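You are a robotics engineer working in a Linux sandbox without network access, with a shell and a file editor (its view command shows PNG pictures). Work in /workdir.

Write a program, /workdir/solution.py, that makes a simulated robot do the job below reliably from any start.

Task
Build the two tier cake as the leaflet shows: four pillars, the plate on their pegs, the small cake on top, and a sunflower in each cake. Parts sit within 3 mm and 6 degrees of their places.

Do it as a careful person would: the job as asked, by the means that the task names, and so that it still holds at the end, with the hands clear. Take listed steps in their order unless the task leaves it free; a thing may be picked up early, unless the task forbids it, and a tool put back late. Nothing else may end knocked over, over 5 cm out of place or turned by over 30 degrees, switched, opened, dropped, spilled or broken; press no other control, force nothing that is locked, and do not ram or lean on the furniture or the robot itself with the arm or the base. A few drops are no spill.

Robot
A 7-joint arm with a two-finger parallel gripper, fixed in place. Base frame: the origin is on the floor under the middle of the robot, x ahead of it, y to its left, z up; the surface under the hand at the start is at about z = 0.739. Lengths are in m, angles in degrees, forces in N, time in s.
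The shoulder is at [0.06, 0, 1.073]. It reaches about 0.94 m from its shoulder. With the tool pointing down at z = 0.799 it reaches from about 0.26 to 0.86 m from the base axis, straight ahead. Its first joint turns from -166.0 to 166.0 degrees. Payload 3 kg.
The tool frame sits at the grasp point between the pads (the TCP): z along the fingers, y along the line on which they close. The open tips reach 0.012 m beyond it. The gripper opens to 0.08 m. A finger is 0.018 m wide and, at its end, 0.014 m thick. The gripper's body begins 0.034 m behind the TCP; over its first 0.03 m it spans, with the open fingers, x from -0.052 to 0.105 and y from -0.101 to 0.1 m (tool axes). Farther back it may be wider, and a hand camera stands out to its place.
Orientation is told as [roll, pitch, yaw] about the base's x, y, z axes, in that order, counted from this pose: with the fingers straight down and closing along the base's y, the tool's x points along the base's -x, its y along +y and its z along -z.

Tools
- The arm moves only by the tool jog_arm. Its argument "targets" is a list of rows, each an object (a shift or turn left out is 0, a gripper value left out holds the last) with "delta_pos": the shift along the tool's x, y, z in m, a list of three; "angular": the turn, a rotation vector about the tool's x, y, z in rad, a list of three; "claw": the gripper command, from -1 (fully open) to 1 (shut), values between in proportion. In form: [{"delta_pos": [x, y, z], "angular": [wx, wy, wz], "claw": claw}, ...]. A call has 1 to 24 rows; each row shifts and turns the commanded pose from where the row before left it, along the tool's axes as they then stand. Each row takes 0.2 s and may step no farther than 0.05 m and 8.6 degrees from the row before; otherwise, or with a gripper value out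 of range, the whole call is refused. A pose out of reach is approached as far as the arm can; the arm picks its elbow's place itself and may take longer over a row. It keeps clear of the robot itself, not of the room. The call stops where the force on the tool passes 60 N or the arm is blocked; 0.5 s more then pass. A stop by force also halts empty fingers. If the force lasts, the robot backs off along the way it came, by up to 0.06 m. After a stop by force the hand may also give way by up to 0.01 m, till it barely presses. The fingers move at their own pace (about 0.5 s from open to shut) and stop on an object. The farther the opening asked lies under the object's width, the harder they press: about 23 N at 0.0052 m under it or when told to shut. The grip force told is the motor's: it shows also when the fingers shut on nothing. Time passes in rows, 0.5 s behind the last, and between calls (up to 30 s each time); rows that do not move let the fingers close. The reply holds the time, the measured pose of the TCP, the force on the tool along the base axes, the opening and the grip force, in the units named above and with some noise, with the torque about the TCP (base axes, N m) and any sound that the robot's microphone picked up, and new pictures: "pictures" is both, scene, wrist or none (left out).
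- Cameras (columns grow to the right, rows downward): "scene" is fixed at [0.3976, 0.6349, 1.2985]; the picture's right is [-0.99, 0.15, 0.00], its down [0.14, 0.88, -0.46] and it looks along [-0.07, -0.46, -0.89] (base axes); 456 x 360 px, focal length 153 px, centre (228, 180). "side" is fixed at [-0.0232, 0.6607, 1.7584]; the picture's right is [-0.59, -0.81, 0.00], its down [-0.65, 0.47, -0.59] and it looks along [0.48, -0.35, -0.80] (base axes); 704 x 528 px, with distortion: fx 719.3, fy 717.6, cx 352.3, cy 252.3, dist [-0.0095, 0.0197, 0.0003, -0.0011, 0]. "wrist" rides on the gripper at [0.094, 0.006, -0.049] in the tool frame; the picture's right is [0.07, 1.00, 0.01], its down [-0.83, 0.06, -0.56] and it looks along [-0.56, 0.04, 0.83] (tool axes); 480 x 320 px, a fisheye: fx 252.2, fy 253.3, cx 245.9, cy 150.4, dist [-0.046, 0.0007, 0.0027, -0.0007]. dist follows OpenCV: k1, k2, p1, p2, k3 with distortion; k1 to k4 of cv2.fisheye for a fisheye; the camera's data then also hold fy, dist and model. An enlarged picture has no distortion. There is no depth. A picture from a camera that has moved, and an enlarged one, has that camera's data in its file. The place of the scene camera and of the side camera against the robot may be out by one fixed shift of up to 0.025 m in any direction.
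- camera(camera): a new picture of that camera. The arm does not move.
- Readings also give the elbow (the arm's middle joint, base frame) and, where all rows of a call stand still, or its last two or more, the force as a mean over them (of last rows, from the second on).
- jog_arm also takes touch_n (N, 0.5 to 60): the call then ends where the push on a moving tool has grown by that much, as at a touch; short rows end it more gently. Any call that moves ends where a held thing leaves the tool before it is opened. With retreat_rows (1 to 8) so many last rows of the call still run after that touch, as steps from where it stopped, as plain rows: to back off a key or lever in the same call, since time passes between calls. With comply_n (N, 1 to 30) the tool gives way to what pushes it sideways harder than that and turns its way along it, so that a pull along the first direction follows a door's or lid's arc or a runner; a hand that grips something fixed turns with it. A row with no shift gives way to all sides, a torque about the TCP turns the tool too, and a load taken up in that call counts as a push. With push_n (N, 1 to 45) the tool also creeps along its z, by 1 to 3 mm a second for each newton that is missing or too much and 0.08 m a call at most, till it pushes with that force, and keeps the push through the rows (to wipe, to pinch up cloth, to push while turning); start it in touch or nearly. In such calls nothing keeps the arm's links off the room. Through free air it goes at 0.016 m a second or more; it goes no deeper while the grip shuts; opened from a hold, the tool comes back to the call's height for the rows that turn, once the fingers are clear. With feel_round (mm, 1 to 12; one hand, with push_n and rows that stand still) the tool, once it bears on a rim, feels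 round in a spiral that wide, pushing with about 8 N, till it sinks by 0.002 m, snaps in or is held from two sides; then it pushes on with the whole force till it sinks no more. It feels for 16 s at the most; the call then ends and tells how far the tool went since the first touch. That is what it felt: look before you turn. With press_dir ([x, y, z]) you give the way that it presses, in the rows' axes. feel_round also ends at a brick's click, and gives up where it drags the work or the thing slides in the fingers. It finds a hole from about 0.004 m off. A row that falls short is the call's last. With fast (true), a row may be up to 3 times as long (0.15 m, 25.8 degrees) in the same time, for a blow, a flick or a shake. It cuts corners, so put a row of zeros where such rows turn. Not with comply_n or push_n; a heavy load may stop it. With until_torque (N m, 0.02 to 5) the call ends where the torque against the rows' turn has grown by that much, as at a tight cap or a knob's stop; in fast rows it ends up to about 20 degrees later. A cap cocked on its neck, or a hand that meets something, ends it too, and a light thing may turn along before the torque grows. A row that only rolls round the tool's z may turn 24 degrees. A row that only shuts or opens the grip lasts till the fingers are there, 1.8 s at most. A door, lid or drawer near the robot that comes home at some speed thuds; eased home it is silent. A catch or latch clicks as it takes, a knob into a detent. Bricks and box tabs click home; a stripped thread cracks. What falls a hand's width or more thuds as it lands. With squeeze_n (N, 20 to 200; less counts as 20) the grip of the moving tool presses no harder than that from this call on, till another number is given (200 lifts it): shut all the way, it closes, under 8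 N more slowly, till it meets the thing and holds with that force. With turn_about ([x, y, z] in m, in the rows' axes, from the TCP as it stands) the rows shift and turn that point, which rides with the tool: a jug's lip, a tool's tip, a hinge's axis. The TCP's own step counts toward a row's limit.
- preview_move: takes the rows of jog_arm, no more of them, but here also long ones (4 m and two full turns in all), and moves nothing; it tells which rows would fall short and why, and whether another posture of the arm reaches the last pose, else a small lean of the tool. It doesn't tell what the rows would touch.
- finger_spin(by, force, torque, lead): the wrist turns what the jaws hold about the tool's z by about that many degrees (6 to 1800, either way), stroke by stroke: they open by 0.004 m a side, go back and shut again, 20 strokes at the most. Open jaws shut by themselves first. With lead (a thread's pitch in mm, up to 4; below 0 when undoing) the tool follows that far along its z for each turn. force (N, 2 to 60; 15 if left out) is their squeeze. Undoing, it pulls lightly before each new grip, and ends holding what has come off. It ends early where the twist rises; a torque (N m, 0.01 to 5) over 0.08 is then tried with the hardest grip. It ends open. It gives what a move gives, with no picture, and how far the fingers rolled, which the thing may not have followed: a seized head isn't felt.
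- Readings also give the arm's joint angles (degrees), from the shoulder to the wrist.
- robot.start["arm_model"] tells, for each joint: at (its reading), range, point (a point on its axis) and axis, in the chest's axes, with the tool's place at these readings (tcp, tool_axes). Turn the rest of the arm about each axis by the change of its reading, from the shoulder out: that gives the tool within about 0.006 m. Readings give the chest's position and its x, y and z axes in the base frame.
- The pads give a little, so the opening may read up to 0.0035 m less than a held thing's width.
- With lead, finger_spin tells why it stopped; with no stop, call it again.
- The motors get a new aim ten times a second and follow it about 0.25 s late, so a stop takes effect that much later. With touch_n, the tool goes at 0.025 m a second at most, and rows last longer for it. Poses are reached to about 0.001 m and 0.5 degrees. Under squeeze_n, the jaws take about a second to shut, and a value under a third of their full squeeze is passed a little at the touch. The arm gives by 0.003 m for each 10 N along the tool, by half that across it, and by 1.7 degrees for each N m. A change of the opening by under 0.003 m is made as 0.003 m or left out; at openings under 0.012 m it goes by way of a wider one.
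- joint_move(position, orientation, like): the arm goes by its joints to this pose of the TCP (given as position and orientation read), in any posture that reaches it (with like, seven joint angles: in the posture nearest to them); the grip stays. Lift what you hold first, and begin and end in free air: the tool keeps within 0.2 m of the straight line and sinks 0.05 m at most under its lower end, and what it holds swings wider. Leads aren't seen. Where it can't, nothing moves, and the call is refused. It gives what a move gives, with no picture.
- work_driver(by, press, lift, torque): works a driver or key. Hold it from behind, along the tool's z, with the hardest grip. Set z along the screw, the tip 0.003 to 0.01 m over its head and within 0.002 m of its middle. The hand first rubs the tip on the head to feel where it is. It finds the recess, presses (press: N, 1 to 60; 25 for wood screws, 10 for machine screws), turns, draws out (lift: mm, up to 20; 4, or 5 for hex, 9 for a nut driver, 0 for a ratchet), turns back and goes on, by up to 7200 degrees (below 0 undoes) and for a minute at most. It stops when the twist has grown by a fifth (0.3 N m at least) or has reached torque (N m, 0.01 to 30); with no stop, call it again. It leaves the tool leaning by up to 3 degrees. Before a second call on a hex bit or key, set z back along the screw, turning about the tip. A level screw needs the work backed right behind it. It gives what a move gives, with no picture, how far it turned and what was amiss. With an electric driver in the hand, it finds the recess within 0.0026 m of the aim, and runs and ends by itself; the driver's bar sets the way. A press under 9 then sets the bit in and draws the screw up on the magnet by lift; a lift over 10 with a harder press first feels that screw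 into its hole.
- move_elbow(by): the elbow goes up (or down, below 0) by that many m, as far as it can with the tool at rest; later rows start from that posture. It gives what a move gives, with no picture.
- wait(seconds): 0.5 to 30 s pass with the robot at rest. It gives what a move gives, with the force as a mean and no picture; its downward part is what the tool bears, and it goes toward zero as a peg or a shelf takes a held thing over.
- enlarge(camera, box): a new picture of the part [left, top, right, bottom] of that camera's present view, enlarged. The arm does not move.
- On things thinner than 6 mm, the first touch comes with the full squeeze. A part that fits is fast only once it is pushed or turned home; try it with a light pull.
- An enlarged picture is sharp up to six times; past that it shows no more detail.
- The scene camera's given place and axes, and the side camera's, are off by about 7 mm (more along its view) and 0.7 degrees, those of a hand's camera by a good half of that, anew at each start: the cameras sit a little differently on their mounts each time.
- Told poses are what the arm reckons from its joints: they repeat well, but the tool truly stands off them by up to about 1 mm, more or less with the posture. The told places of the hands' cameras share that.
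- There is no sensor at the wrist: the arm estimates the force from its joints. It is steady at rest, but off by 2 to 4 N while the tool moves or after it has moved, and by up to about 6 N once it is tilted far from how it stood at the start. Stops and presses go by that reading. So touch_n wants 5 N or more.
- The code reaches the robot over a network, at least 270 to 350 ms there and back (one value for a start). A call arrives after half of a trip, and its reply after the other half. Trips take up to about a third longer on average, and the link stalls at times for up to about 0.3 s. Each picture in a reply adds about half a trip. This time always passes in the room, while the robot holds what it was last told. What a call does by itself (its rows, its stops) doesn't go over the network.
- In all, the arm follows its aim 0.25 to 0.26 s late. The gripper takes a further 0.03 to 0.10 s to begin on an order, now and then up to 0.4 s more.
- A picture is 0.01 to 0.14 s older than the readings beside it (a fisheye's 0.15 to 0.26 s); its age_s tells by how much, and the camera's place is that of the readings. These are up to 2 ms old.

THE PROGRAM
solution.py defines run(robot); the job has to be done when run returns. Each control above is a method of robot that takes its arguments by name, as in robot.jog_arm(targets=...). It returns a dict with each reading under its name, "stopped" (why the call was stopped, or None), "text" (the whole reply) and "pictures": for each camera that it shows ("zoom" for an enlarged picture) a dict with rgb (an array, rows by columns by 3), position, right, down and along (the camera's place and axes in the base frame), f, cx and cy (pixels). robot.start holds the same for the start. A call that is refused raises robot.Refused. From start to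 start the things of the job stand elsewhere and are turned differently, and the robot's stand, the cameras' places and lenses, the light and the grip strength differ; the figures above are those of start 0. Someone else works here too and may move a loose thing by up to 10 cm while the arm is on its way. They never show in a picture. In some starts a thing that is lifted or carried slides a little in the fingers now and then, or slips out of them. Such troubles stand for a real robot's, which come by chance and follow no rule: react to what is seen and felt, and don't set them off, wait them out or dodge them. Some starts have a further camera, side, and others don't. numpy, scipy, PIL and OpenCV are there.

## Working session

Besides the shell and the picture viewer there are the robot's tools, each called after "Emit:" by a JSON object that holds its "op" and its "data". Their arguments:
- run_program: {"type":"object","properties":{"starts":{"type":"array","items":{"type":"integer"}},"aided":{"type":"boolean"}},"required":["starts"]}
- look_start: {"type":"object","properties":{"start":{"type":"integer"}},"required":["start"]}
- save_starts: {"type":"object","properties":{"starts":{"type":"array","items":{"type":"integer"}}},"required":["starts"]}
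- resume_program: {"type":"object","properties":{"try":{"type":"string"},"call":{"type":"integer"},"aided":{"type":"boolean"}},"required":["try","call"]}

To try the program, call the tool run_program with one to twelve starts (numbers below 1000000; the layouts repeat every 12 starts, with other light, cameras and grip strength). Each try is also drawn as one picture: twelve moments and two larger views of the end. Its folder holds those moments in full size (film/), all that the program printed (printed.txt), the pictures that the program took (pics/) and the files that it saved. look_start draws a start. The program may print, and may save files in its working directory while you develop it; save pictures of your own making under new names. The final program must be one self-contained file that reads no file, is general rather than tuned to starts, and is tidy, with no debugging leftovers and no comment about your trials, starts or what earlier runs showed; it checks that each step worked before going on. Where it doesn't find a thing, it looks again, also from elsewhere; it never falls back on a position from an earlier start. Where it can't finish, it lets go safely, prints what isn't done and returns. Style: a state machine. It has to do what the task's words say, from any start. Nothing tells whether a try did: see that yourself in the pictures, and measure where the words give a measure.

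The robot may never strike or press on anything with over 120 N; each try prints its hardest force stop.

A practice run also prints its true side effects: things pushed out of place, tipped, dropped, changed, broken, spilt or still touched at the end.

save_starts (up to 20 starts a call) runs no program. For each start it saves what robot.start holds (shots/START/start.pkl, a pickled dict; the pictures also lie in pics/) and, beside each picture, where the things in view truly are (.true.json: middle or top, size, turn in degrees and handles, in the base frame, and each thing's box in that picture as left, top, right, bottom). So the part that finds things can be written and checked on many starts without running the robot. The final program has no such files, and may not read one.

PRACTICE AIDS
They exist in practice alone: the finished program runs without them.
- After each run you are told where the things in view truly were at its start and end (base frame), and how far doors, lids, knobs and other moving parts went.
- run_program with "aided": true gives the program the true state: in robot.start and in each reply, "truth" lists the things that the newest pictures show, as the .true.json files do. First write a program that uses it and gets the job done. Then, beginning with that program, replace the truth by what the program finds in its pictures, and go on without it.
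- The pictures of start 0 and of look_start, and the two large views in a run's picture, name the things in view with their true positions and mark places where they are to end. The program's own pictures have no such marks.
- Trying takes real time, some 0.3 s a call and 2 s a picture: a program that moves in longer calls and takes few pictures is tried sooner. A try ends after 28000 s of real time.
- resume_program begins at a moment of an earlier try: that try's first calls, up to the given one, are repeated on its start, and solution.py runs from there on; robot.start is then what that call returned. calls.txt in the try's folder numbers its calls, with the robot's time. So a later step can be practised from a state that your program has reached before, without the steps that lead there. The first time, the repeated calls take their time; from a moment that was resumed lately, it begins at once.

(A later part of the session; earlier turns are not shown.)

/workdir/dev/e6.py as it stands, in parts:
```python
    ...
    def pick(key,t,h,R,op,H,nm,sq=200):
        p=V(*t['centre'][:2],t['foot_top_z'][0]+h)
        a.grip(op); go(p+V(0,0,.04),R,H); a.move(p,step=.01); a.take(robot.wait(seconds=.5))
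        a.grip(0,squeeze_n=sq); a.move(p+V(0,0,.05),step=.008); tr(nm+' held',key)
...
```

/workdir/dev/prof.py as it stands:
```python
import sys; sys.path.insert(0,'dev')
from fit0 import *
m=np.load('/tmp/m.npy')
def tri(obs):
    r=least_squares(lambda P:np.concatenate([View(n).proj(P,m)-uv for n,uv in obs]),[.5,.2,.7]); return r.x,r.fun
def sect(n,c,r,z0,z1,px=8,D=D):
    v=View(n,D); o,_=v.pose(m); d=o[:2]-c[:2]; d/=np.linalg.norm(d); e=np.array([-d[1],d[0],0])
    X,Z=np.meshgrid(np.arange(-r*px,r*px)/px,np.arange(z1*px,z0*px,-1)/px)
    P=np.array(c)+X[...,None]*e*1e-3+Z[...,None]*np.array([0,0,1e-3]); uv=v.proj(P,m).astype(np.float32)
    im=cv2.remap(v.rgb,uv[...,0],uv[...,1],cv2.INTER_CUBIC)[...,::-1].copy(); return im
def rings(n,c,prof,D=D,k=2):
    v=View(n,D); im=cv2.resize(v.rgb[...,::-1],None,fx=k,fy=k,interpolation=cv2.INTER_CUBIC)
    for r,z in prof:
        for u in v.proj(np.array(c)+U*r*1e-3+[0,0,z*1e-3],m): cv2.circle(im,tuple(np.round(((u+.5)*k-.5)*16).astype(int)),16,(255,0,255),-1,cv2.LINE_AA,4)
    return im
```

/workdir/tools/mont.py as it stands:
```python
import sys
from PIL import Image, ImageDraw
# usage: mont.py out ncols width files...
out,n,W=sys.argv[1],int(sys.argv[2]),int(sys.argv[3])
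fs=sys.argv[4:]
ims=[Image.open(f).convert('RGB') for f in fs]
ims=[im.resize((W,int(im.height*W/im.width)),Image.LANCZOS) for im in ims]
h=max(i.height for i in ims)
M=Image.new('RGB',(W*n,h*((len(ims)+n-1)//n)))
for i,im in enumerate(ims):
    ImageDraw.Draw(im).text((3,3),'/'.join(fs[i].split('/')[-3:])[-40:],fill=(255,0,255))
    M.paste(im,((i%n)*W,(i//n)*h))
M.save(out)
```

View /tmp/a.png

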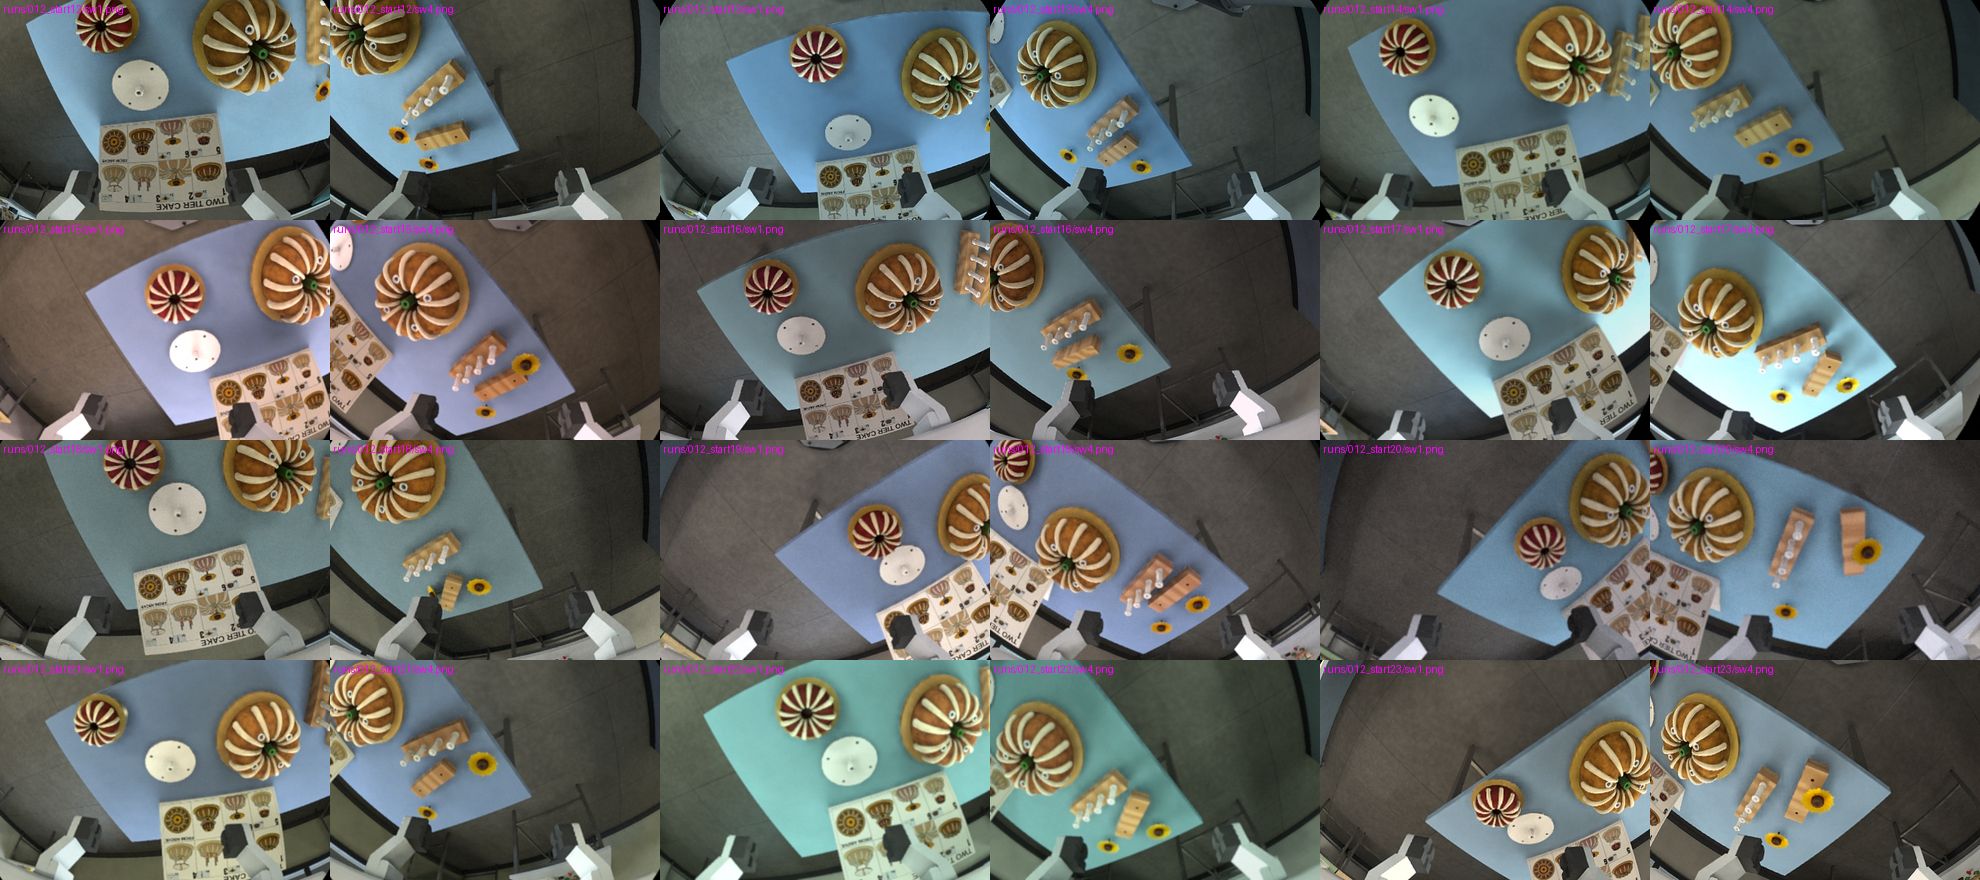

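```bash
cd /workdir && ls && ls dev tools runs | head -120 && cat dev/base.py
```

```text
dev
pics
runs
shots
solution.py
start0
tools
dev:
base.py
e1.py
e2.py
e3.py
e4.py
e5.py
e6.py
e7.py
e8.py
e9.py
fit0.py
prof.py
prof2.py

runs:
002_start8
004_start0
005_start0
006_start0
007_start0
008_start0
008_start9
009_start0
010_start0
011_start0
011_start9
012_start12
012_start13
012_start14
012_start15
012_start16
012_start17
012_start18
012_start19
012_start20
012_start21
012_start22
012_start23

tools:
mont.py
summ.py
import numpy as np, cv2, pickle
from scipy.spatial.transform import Rotation as Rot
DOWN=np.diag([-1.,1.,-1.])
def rv(v): return Rot.from_rotvec(v).as_matrix()
def rz(d): return rv([0,0,np.radians(d)])
def ry(d): return rv([0,np.radians(d),0])
def rx(d): return rv([np.radians(d),0,0])
def V(*a): return np.array(a,float)
def bearing(p): return np.degrees(np.arctan2(p[1],p[0]-0.06))
class Arm:
    def __init__(s,robot):
        s.r=robot; s.take(robot.start if 'position' in robot.start else robot.wait(seconds=.5)); s.cp,s.cR=s.p,s.R; s.claw=-1.; s.n=0; s.log=[]
    def take(s,r):
        s.last=r
        if 'position' in r:
            s.st=r
            s.p=np.array(r['position'],float); s.R=Rot.from_euler('xyz',r['orientation'],degrees=True).as_matrix()@DOWN
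        return r
    def rows(s,p,R,step=0.04,turn=8.):
        n=int(max(1,np.ceil(np.linalg.norm(p-s.cp)/step),np.ceil(np.degrees(Rot.from_matrix(s.cR.T@R).magnitude())/turn)))
        w=Rot.from_matrix(s.cR.T@R).as_rotvec()/n; d=(p-s.cp)/n
        out=[];Rc=s.cR
        for i in range(n):
            out.append({'delta_pos':(Rc.T@d).tolist(),'angular':w.tolist()}); Rc=Rc@rv(w)
        return out
    def move(s,p,R=None,step=0.04,turn=8.,tag='',**kw):
        p=np.array(p,float); R=s.cR if R is None else R
        rows=s.rows(p,R,step,turn)
        for i in range(0,len(rows),24):
            r=s.take(s.r.jog_arm(targets=rows[i:i+24],**kw))
            if r['stopped']: break
        s.cp,s.cR=(s.p,s.R) if r['stopped'] else (p,R)
        s.show(tag+' err %s %.2f'%(np.round((s.p-p)*1e3,1),np.degrees(Rot.from_matrix(s.R.T@R).magnitude())))
        return r
    def show(s,tag):
        r=s.st
        extra=[l for l in r['text'].split('\n') if l.split(':')[0] not in r]
        print(tag,'t',r['clock'],r['position'],r['orientation'],'F',r['wrist_force'],'M',r['moment'],'gap',r['finger_gap'],r['gripper_force'],'q',r['joint angles'],r['stopped'],extra)
    def grip(s,gap,**kw):
        r=s.take(s.r.jog_arm(targets=[{'claw':float(np.clip(1-gap/0.04,-1,1))}],**kw)); s.show('grip %.4f'%gap); return r
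    def pic(s,name,cam='wrist',box=None):
        r=s.r.camera(camera=cam) if box is None else s.r.enlarge(camera=cam,box=[int(b) for b in box])
        p=list(r['pictures'].values())[0]
        cv2.imwrite(name+'.png',p['rgb'][...,::-1])
        pickle.dump(dict(p,tool_p=s.p,tool_R=s.R,truth=r.get('truth')),open(name+'.pkl','wb'))
        return r
    def zoom_at(s,name,cam,P,half):
        c=s.r.start['pictures'][cam]; d=np.array(P)-c['position']
        z=d@c['along']; u=c['cx']+c['f']*(d@c['right'])/z; v=c['cy']+c['f']*(d@c['down'])/z; h=c['f']*half/z
        H,W=c['rgb'].shape[:2]
        return s.pic(name,cam,[max(u-h,0),max(v-h*.75,0),min(u+h,W),min(v+h*.75,H)])
    def wz(s,name,P,half):
        c=s.r.start['pictures']['wrist']; R0=Rot.from_euler('xyz',s.r.start['orientation'],degrees=True).as_matrix()@DOWN
        C=s.R@R0.T@np.array([c['right'],c['down'],c['along']]).T; o=s.p+s.R@R0.T@(c['position']-np.array(s.r.start['position']))
        d=C.T@(np.array(P)-o); rr=np.hypot(d[0],d[1]); th=np.arctan2(rr,d[2]); k=c['dist']
        td=th*(1+k[0]*th**2+k[1]*th**4); u=c['cx']+c['f']*td*d[0]/rr; v=c['cy']+c['fy']*td*d[1]/rr
        h=c['f']*np.arctan(half/np.linalg.norm(d))
        return s.pic(name,'wrist',[max(u-h,0),max(v-h,0),min(u+h,480),min(v+h,320)])
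    def view(s,P,az,el,dist):
        # tool pose from which the camera looks at P along azimuth az, el degrees below level
        R=rz(az)@ry(-(56-el))@DOWN
        d=rz(az)@V(np.cos(np.radians(el)),0,-np.sin(np.radians(el)))
        return np.array(P)-dist*d-R@V(.094,0,-.049),R
def things(r,name): return [t for t in r['truth'] if name in t['name']]

def run(robot):
    try: main(robot)
    finally: print('\n'*3100)
```

```bash
cd /workdir && cat dev/fit0.py && cat dev/prof2.py && cat dev/e9.py && cat dev/e4.py
```

```text
import numpy as np, cv2, pickle
from scipy.spatial.transform import Rotation as Rot
from scipy.optimize import least_squares
from scipy import ndimage as ndi
D='runs/005_start0/'
def rv(v): return Rot.from_rotvec(v).as_matrix()
class View:
    def __init__(s,n,D=D):
        p=pickle.load(open(D+n+'.pkl','rb')); s.p=p; s.rgb=p['rgb']; s.im=p['rgb'].astype(np.float32)
        s.C=np.array([p['right'],p['down'],p['along']]).T; s.o=np.array(p['position']); s.f=p['f']; s.c=np.array([p['cx'],p['cy']])-.5
    def pose(s,m): return s.o+s.C@m[:3], s.C@rv(m[3:6])
    def proj(s,P,m):
        o,C=s.pose(m); d=(P-o)@C; return d[...,:2]/d[...,2:]*s.f+s.c
    def onplane(s,uv,m,z):
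        o,C=s.pose(m); d=np.c_[(uv-s.c)/s.f,np.ones(len(uv))]@C.T; return o+d*((z-o[2])/d[:,2:])
A=np.linspace(0,2*np.pi,72,endpoint=False); U=np.c_[np.cos(A),np.sin(A),0*A]
def edges(ch,uv,n,w):
    t=np.arange(-w,w+.01,.5); q=uv[:,None]+n[:,None]*t[None,:,None]
    pr=ndi.map_coordinates(ch,[q[...,1],q[...,0]],order=1,mode='nearest'); g=-ndi.gaussian_filter1d(pr,2,axis=1,order=1)
    k=np.clip(g.argmax(1),1,len(t)-2); i=np.arange(len(k)); a,b,c=g[i,k-1],g[i,k],g[i,k+1]
    return uv+n*(t[k]+.5*np.clip(.5*(a-c)/(a-2*b+c-1e-9),-1,1))[:,None]
if __name__=='__main__':
    obs=[]
    def blob(v,ch,th,guess):
        lab,n=ndi.label(ndi.binary_fill_holes(ndi.binary_opening(ch>th)))
        best=None
        for i in range(1,n+1):
            m=lab==i
            if m.sum()<500: continue
            c=np.array(ndi.center_of_mass(m))[::-1]
            if best is None or np.linalg.norm(c-guess)<best[0]: best=(np.linalg.norm(c-guess),m)
        return best[1]
    x=np.r_[np.zeros(6),.454,.202,.838,.0113,.066,.831,np.radians(39),.0105]
    views=[View(f'{n}{k}') for n in('tube','sock','cake') for k in range(4)]+[View(f'cal{k}','runs/007_start0/') for k in range(8)]
    def circ(x,j):
        if j==4: return x[6:9]+x[9]*U
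        a=x[12]+j*np.pi/2
        return np.array([x[6]+x[10]*np.cos(a),x[7]+x[10]*np.sin(a),x[11]])+x[13]*U
    for it,w in enumerate((6,4,2,1,.5,.5)):
        obs=[]
        for i,v in enumerate(views):
            for j in ([4] if i<4 else [(i+1)%4] if i<8 else range(5)):
                P=circ(x,j); uv=v.proj(P,x); t=np.roll(uv,-1,0)-np.roll(uv,1,0); n=np.c_[t[:,1],-t[:,0]]; n/=np.linalg.norm(n,axis=1)[:,None]
                n*=np.sign(((uv-uv.mean(0))*n).sum(1))[:,None]
                sc=v.f/((P.mean(0)-v.o)@v.C[:,2])/1e3
                ch=v.im[...,1]-v.im[...,0] if j==4 else v.im[...,2]*2-v.im[...,0]
                e=edges(ch,uv,n,w*sc); keep=np.ones(72,bool) if j==4 else ((v.o-P)*U).sum(1)<0.01
                obs.append((v,j,e,n,sc,keep))
        def res(x): return np.concatenate([(((v.proj(circ(x,j),x)-e)*n).sum(1)/sc)[k] for v,j,e,n,sc,k in obs]+[x[:3]/.003*w/2,x[3:6]/.007*w/2])
        r=least_squares(res,x,loss='soft_l1',f_scale=w/8,x_scale=.001); x=r.x
        print(w,np.median(abs(r.fun)),np.round(x[:3]*1e3,2),np.round(np.degrees(x[3:6]),2),np.round(x[6:]*1e3,2),np.degrees(x[12]))
    for v,j,e,n,sc,k in [o for o in obs if o[1]==4]:
        d=(((v.proj(circ(x,j),x)-e)*n).sum(1)/sc); k=k&(abs(d)<.45); print(j,np.round(np.linalg.lstsq(np.c_[n,np.ones(72)][k],d[k],rcond=None)[0],2),end=' ')
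    np.save('/tmp/m.npy',x[:6])
import sys; sys.path.insert(0,'dev')
from prof import *
def outline(prof,eye,n=120):
    r,z=prof.T; dr,dz=np.diff(r),np.diff(z); L=np.hypot(dr,dz); nr,nz=dz/L,-dr/L
    rho=np.hypot(*eye[:2]); pc=np.arctan2(eye[1],eye[0]); ph=np.linspace(0,2*np.pi,n,endpoint=False)
    face=nr[:,None]*(rho*np.cos(ph-pc)-r[:-1,None])+(nz*(eye[2]-z[:-1]))[:,None]>0
    out=[]
    for k in range(1,len(r)-1):
        for a in ph[face[k-1]!=face[k]]: out.append((k,a,-np.sin(a),np.cos(a),0,nr[k-1]+nr[k],nz[k-1]+nz[k]))
    for k in range(len(r)-1):
        if abs(nr[k])<1e-6: continue
        c=(r[k]-nz[k]*(eye[2]-z[k])/nr[k])/rho
        if abs(c)<1:
            for a in pc+np.arccos(c)*np.array([-1,1]):
                for t in np.linspace(0,1,int(L[k]/.0007)+3)[1:-1]: out.append((k+t,a,dr[k]*np.cos(a),dr[k]*np.sin(a),dz[k],nr[k],nz[k]))
    o=np.array(out); P=pts(prof,o[:,0],o[:,1]); N=np.cross(P-eye,o[:,2:5]); N/=np.linalg.norm(N,axis=1)[:,None]
    N*=np.sign((N*np.c_[o[:,5]*np.cos(o[:,1]),o[:,5]*np.sin(o[:,1]),o[:,6]]).sum(1))[:,None]
    Q=P+N*.0004; d=Q-eye; d/=np.linalg.norm(d,axis=1)[:,None]; S=Q[:,None]+d[:,None]*np.arange(-.15,.15,.0005)[None,:,None]
    hit=(np.hypot(S[...,0],S[...,1])<np.interp(S[...,2],np.maximum.accumulate(z),r,0,0)).any(1)
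    return o[~hit,0],o[~hit,1],N[~hit]
def pts(prof,u,a):
    i=np.arange(len(prof)); r=np.interp(u,i,prof[:,0]); return np.c_[r*np.cos(a),r*np.sin(a),np.interp(u,i,prof[:,1])]
def fitprof(names,c,mk,p0,chf,z0,ws=(3,2,1,.6,.6),sel=None,D=D,S=1.036):
    x=np.r_[c,p0].astype(float); vs=[View(n,D) for n in names]; prof=lambda x:np.array(mk(*x[2:]))*1e-3*S
    C=lambda x:np.r_[x[:2]*1e-3,z0]
    for w in ws:
        obs=[]
        for v in vs:
            eye=v.pose(m)[0]; u,a,N=outline(prof(x),eye-C(x)); P=pts(prof(x),u,a)+C(x); uv=v.proj(P,m)
            k=((uv>10)&(uv<470)).all(1)
            if sel: k&=sel(u,a,N)
            u,a,N,P,uv=u[k],a[k],N[k],P[k],uv[k]
            n=v.proj(P+N*.001,m)-uv; sc=np.linalg.norm(n,axis=1); n/=sc[:,None]
            e=edges(chf(v.im),uv,n,w*sc.mean()); obs.append((v,u,a,N,P+N*(((e-uv)*n).sum(1)/sc*1e-3)[:,None]))
        res=lambda x:np.concatenate([((pts(prof(x),u,a)+C(x)-Q)*N).sum(1)*1e3 for v,u,a,N,Q in obs]+[(x[2:]-p0)*.05])
        r=least_squares(res,x,loss='soft_l1',f_scale=w/8); x=r.x
    print(names,'med',np.round(np.median(abs(r.fun)),3),np.round(x,2))
    ims=[]
    for v,u,a,N,Q in obs:
        im=v.rgb[...,::-1].copy()
        for q in v.proj(pts(prof(x),u,a)+C(x),m): cv2.circle(im,tuple(np.round(q*16).astype(int)),16,(255,0,255),-1,cv2.LINE_AA,4)
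        ims.append(im)
    return ims
if __name__=='__main__':
    pale=lambda im:im.min(2)
    A1=fitprof(['pil0','pil1','pil2','pils0'],[462,464],lambda rb,zb,zb1,zb2,rs,zc0,zc1,zc,rc:[(0,zb),(rb,zb),(rb,zb1),(rs,zb2),(rs,zc0),(rc,zc1),(rc,zc),(0,zc)],[10,32,36,39,7.5,84,87,91,10],pale,0.7452)
    A2=fitprof(['fl0','fl1','fl2','fls0'],[585,542],lambda r0,z0,z1,r2,z2,z3:[(0,z0),(r0,z0),(r0,z1),(r2,z2),(0,z3)],[16,36,48,12,50,51.5],lambda im:-im[...,0]-im[...,1],0.739)
    A3=fitprof(['pl0','pl1','pl2'],[575,-87],lambda r0,z0,z1:[(0,z0),(r0,z0),(r0,z1),(0,z1)],[78,0,4],pale,0.739)
    A4=fitprof(['sm0','sm1','sm2','sms0'],[386,-138],lambda r0,z0,z1:[(0,z0),(r0,z0),(r0,z1),(62,z1),(62,30),(55,45),(40,56),(0,56)],[72.5,0,3],lambda im:im[...,0]-im[...,2],0.768,sel=lambda u,a,N:u<2.5)
    A5=fitprof(['sm0','sm1','sm2','sms0'],[386,-138],lambda r0,z0,r1,r2,r3,r4,r5:[(0,z0),(r0,z0),(r1,12),(r2,22),(r3,32),(r4,40),(r5,46),(36,51),(0,51)],[58,3,58,57,54,50,44],lambda im:(im[...,0]-im[...,1])/(im[...,0]+im[...,1]+10),0.768)
    A6=fitprof(['pl0','pl1','pl2','post0'],[575,-87],lambda r0,z1,r2,z2:[(0,4),(r0,4),(r0,z1),(r2,z2),(0,z2)],[10,33,8,37.5],pale,0.739,ws=(.2,))
    cv2.imwrite('/tmp/a.png',np.vstack([np.hstack([A1[0],A1[3],A2[0],A2[3]]),np.hstack([A4[1],A5[1],A5[3],A6[3]])]))
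def main(robot):
    a=Arm(robot); T=robot.start
    b0=bearing(a.p); bc=bearing(things(T,'large')[0]['centre'])
    a.move(V(*a.cp[:2],1.12))
    def at(b): return V(.06,0,1.12)+rz(b)@V(.38,0,0),rz(b)@DOWN
    a.move(*at(b0))
    bs=[b0+25*k for k in range(-8,9) if abs(b0+25*k-bc)<75]
    for b in np.linspace(b0,bs[0],4)[1:]: a.move(*at(b))
    for k,b in enumerate(bs):
        a.move(*at(b)); a.pic(f'sw{k}')
def main(robot):
    a=Arm(robot); T=robot.start
    t=things(T,'large')[0]; c=np.array(t['centre']); c[2]=t['foot_top_z'][1]; b=bearing(c)
    a.move(c+V(0,0,.15),rz(b)@DOWN)
    for k,(y,tx,ty,off) in enumerate([(0,0,0,(0,0,.2)),(-80,0,0,(0.03,0,.09)),(0,25,0,(0.03,0,.11)),(0,-25,0,(0.03,0,.11)),(0,0,25,(0,0,.11)),(90,0,0,(0.03,0,.09)),(170,0,0,(0.03,0,.1)),(90,0,0,(0.03,0,.2))]):
        R=rz(b+y)@rx(tx)@ry(ty); a.move(c+R@V(*off),R@DOWN); a.take(robot.wait(seconds=1)); a.wz(f'cal{k}',c,0.085)
    print('CAKE')
    t=things(T,'red velvet')[0]; c=np.array(t['centre']); top=t['foot_top_z'][1]
    yaw=-20; R=rz(yaw)@DOWN; y=R[:,1]
    a.grip(0.062)
    q=V(c[0],c[1],top)+y*(0.031+0.0065)
    a.move(q+V(0,0,.12),R); a.move(q+V(0,0,.012),R)
    a.move(q+V(0,0,-.028),R,touch_n=5)
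    for g in (0.058,0.055,0.052,0.056,0.051,0.056,0.050,0.056):
        r=a.grip(g); a.take(robot.wait(seconds=.5)); a.show('   ')
    a.grip(0.0)
    a.take(robot.wait(seconds=1)); a.show('held')
    a.move(a.cp+V(0,0,.04),step=0.005)
    a.take(robot.wait(seconds=2)); a.show('lifted')
    r=a.wz('up',V(c[0],c[1],top+.01),0.06); r=a.zoom_at('ups','side',c+V(0,0,.04),0.12); print(things(r,'red'))
    a.move(a.cp-V(0,0,.04),step=0.005)
    for g in (0.058,0.055,0.052,0.056,0.051,0.056,0.050,0.056):
        r=a.grip(g); a.take(robot.wait(seconds=.5)); a.show('   ')
    a.grip(0.062)
    a.move(a.cp+V(0,0,.04),step=0.005)
    a.take(robot.wait(seconds=2)); a.show('empty')
    a.move(a.cp+V(0,0,.06),rz(yaw-90)@DOWN)
    a.wz('after',V(c[0],c[1],top-.03),0.08); r=a.zoom_at('afters','side',c,0.12); print(things(r,'red'))
```

View /workdir/start0/pics/000_side.png

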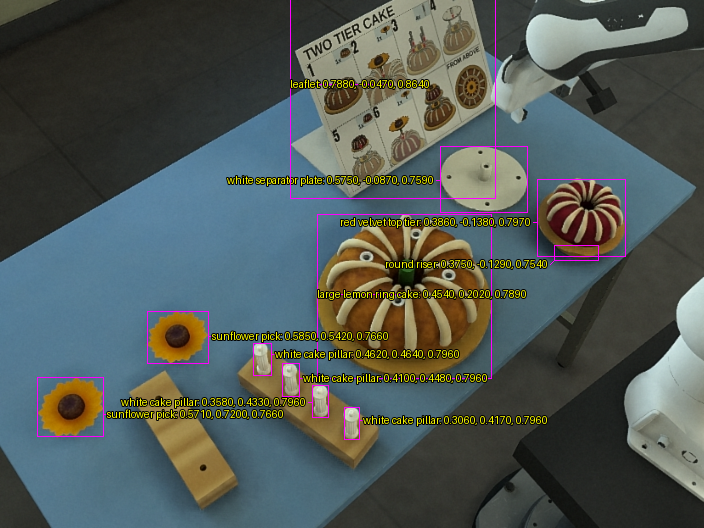

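```bash
cd /workdir && ls runs/012_start12 runs/012_start18 && python tools/mont.py /tmp/a.png 3 480 runs/012_start12/sw*.png runs/012_start18/sw*.png && python -c "
import pickle
p=pickle.load(open('runs/012_start12/sw2.pkl','rb'))
for k,v in p.items():
    if k not in('rgb','truth'): print(k,v)
for t in p['truth']: print(t)
"
```

```text
runs/012_start12:
calls.txt
film
film.png
pics
printed.txt
solution.py
sw0.pkl
sw0.png
sw1.pkl
sw1.png
sw2.pkl
sw2.png
sw3.pkl
sw3.png
sw4.pkl
sw4.png
sw5.pkl
sw5.png

runs/012_start18:
calls.txt
film
film.png
pics
printed.txt
solution.py
sw0.pkl
sw0.png
sw1.pkl
sw1.png
sw2.pkl
sw2.png
sw3.pkl
sw3.png
sw4.pkl
sw4.png
sw5.pkl
sw5.png
position [0.323  0.1165 1.1661]
right [-0.3449  0.9386 -0.0116]
down [0.7436 0.2808 0.6069]
along [ 0.5729  0.2007 -0.7947]
f 247.2
cx 232.6
cy 162.3
fy 248.2
dist [ 0.0022  0.017   0.0026 -0.0005]
model fisheye
age_s 0.166
tool_p [0.4105 0.1472 1.1202]
tool_R [[-0.92320459 -0.38430036 -0.00255188]
 [-0.38429298  0.92320647 -0.00295274]
 [ 0.00349065 -0.00174532 -0.99999238]]
{'name': 'large lemon ring cake', 'centre': [0.454, 0.202, 0.789], 'size': [0.286, 0.286, 0.099], 'yaw': -96.0, 'tilt': 0, 'foot_top_z': [0.739, 0.838]}
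{'name': 'white cake pillar', 'centre': [0.306, 0.417, 0.796], 'size': [0.021, 0.021, 0.101], 'yaw': 109.0, 'tilt': 0, 'foot_top_z': [0.745, 0.846]}
{'name': 'white cake pillar', 'centre': [0.358, 0.433, 0.796], 'size': [0.021, 0.021, 0.101], 'yaw': -37.0, 'tilt': 0, 'foot_top_z': [0.745, 0.846]}
{'name': 'white cake pillar', 'centre': [0.41, 0.448, 0.796], 'size': [0.021, 0.021, 0.101], 'yaw': -4.0, 'tilt': 0, 'foot_top_z': [0.745, 0.846]}
{'name': 'white cake pillar', 'centre': [0.462, 0.464, 0.796], 'size': [0.021, 0.021, 0.101], 'yaw': 155.0, 'tilt': 0, 'foot_top_z': [0.745, 0.846]}
{'name': 'sunflower pick', 'centre': [0.585, 0.542, 0.766], 'size': [0.089, 0.085, 0.053], 'yaw': 171.0, 'tilt': 0, 'foot_top_z': [0.739, 0.793]}
{'name': 'white separator plate', 'centre': [0.575, -0.087, 0.759], 'size': [0.162, 0.162, 0.039], 'yaw': -82.0, 'tilt': 0, 'foot_top_z': [0.739, 0.778]}
{'name': 'red velvet top tier', 'centre': [0.386, -0.138, 0.797], 'size': [0.15, 0.15, 0.058], 'yaw': 104.0, 'tilt': 0, 'foot_top_z': [0.768, 0.826]}
{'name': 'sunflower pick', 'centre': [0.571, 0.72, 0.766], 'size': [0.089, 0.085, 0.053], 'yaw': -130.0, 'tilt': 0, 'foot_top_z': [0.739, 0.793]}
```

View /tmp/a.png

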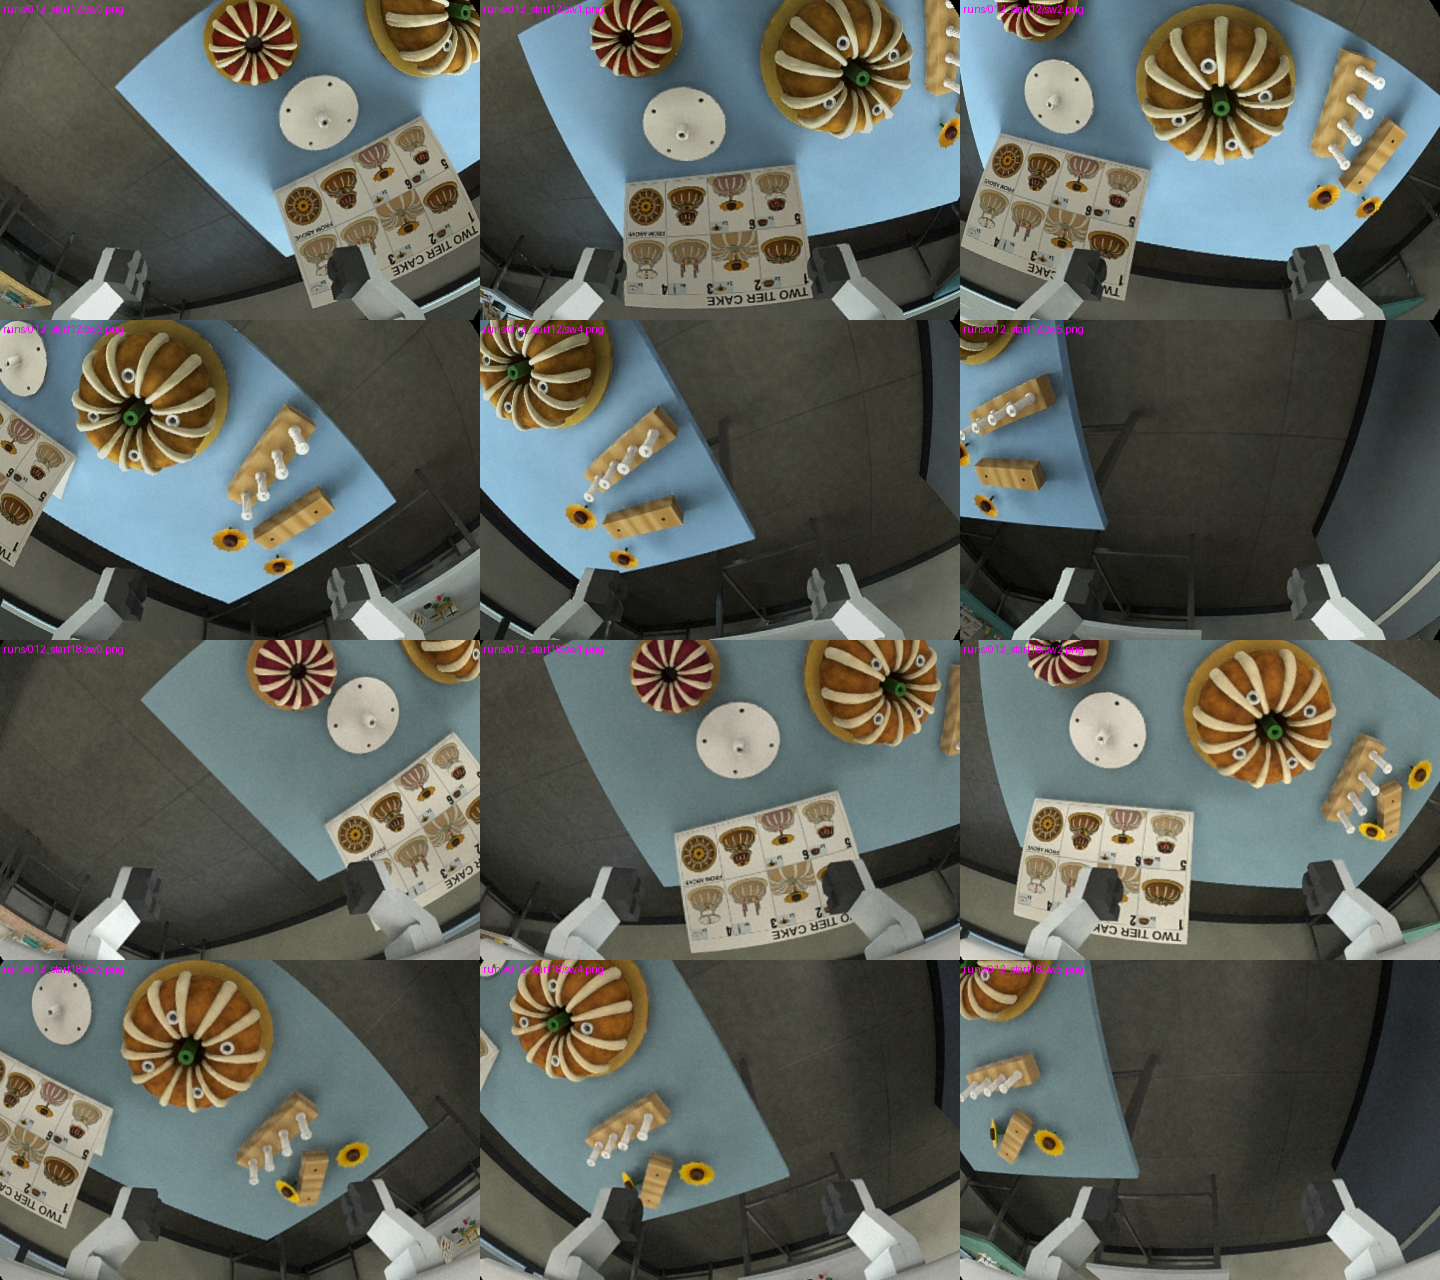

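```bash
cd /workdir && cat > dev/col.py <<'E'
import numpy as np, cv2, pickle, glob
def proj(p,P):
    C=np.array([p['right'],p['down'],p['along']]).T; d=(np.atleast_2d(P)-p['position'])@C
    r=np.hypot(d[:,0],d[:,1]); th=np.arctan2(r,d[:,2]); k=p['dist']; td=th*(1+k[0]*th**2+k[1]*th**4+k[2]*th**6+k[3]*th**8)
    return np.c_[p['cx']-.5+p['f']*td*d[:,0]/r,p['cy']-.5+p['fy']*td*d[:,1]/r],th
A=np.linspace(0,2*np.pi,60,endpoint=False); U=np.c_[np.cos(A),np.sin(A),0*A]
for s in range(12,24):
    out={}
    for f in sorted(glob.glob(f'runs/012_start{s}/sw*.pkl')):
        p=pickle.load(open(f,'rb')); im=p['rgb'].astype(float)
        def samp(name,P,pick=None):
            uv,th=proj(p,P)
            if not ((uv>3)&(uv<[476,235])).all() or th.max()>.8: return
            c=im[np.round(uv[:,1]).astype(int),np.round(uv[:,0]).astype(int)]
            if pick: o=np.argsort(pick(c)); c=c[o[-len(o)//4:]]
            out.setdefault(name,[]).append(np.median(c,0))
        for t in p['truth']:
            c=np.array(t['centre']); top=np.r_[c[:2],t['foot_top_z'][1]]; foot=np.r_[c[:2],t['foot_top_z'][0]]; n=t['name']
            if 'large' in n:
                samp('cake',top-[0,0,.02]+.09*U,lambda c:-c[:,2]); samp('icing',top-[0,0,.02]+.09*U,lambda c:c[:,2]); samp('tube',top+.007*U,lambda c:c[:,1]-c[:,0]); samp('board',foot+.137*U,lambda c:c[:,1]-c[:,2]); samp('table',foot+.17*U,lambda c:c[:,2]-c[:,0])
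            if 'red' in n: samp('red',top-[0,0,.01]+.04*U,lambda c:-c[:,1])
            if 'plate' in n: samp('plate',foot+[0,0,.005]+.045*U)
            if 'pillar' in n: samp('pillar',top-[0,0,.007]+.005*U,lambda c:c[:,0]); samp('wood',foot+[0,0,.032]+.017*U,lambda c:c[:,0]-c[:,2])
            if 'sunfl' in n and t['tilt']<9: samp('petal',top-[0,0,.012]+.03*U,lambda c:c[:,0]-c[:,2]); samp('heart',top+.007*U,lambda c:-c[:,0])
    print(s,' '.join(f"{k}:{','.join('%d'%x for x in np.median(out[k],0))}" for k in 'table plate pillar icing cake board wood petal heart red tube'.split() if k in out))
E
python dev/col.py; python tools/mont.py /tmp/a.png 4 400 runs/012_start{12,13,14,15,16,17,18,19,20,21,22,23}/sw3.png
```

```text
12 plate:183,184,164 pillar:229,232,225 icing:208,202,164 cake:82,55,17 board:139,113,46 wood:171,138,79 petal:203,143,24 heart:56,34,30 red:71,21,11 tube:64,112,55
13 table:94,137,170 plate:147,166,167 pillar:175,195,196 icing:172,183,154 cake:85,63,24 board:115,109,55 wood:132,115,85 petal:196,164,27 heart:46,32,17 red:69,22,29 tube:61,110,63
14 table:79,102,114 plate:210,234,213 pillar:174,192,177 icing:197,197,152 cake:112,70,30 board:141,115,53 wood:125,113,70 petal:152,118,20 heart:44,33,27 red:75,21,18 tube:56,105,44
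15 table:132,134,158 plate:255,240,240 pillar:244,220,214 icing:229,182,150 cake:130,72,33 board:154,107,54 wood:168,109,69 petal:186,126,13 heart:52,31,26 red:98,26,28 tube:73,106,54
16 table:106,129,134 plate:175,166,161 pillar:223,217,212 icing:185,160,132 cake:101,58,26 board:128,96,58 wood:158,121,81 petal:176,137,21 heart:47,31,27 red:67,15,20 tube:60,88,48
17 table:110,149,160 plate:173,169,161 pillar:238,242,242 icing:211,206,175 cake:111,71,20 board:130,103,46 wood:193,162,110 petal:223,195,45 heart:73,53,33 red:80,36,23 tube:72,133,68
18 plate:190,183,169 pillar:220,218,206 icing:205,182,141 cake:111,65,21 wood:163,131,77 petal:199,155,3 heart:59,40,28 red:76,23,28 tube:55,100,41
19 table:116,131,159 plate:225,211,199 pillar:235,223,213 icing:206,180,147 cake:122,73,31 board:153,116,61 wood:183,129,98 heart:69,42,38 red:87,25,20 tube:62,97,52
20 table:107,138,159 plate:181,174,177 pillar:199,192,198 icing:188,174,150 cake:111,71,27 board:126,98,58 wood:154,111,83 petal:166,120,2 heart:52,33,26 red:84,28,30 tube:56,91,53
21 table:107,128,147 plate:231,225,193 pillar:201,205,182 icing:235,211,158 cake:130,84,37 board:176,146,80 wood:139,106,65 petal:180,149,5 heart:56,40,26 red:93,37,21 tube:74,115,57
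22 table:105,159,152 plate:210,235,211 pillar:234,250,234 icing:226,230,179 cake:137,92,50 board:153,133,74 wood:192,165,101 petal:206,191,23 heart:78,67,35 red:88,43,31 tube:66,119,48
23 table:124,143,154 plate:206,193,171 pillar:234,233,213 icing:220,201,158 cake:121,75,23 board:168,137,60 wood:167,129,81 petal:210,165,1 heart:60,36,30 red:85,30,18 tube:64,113,52
```

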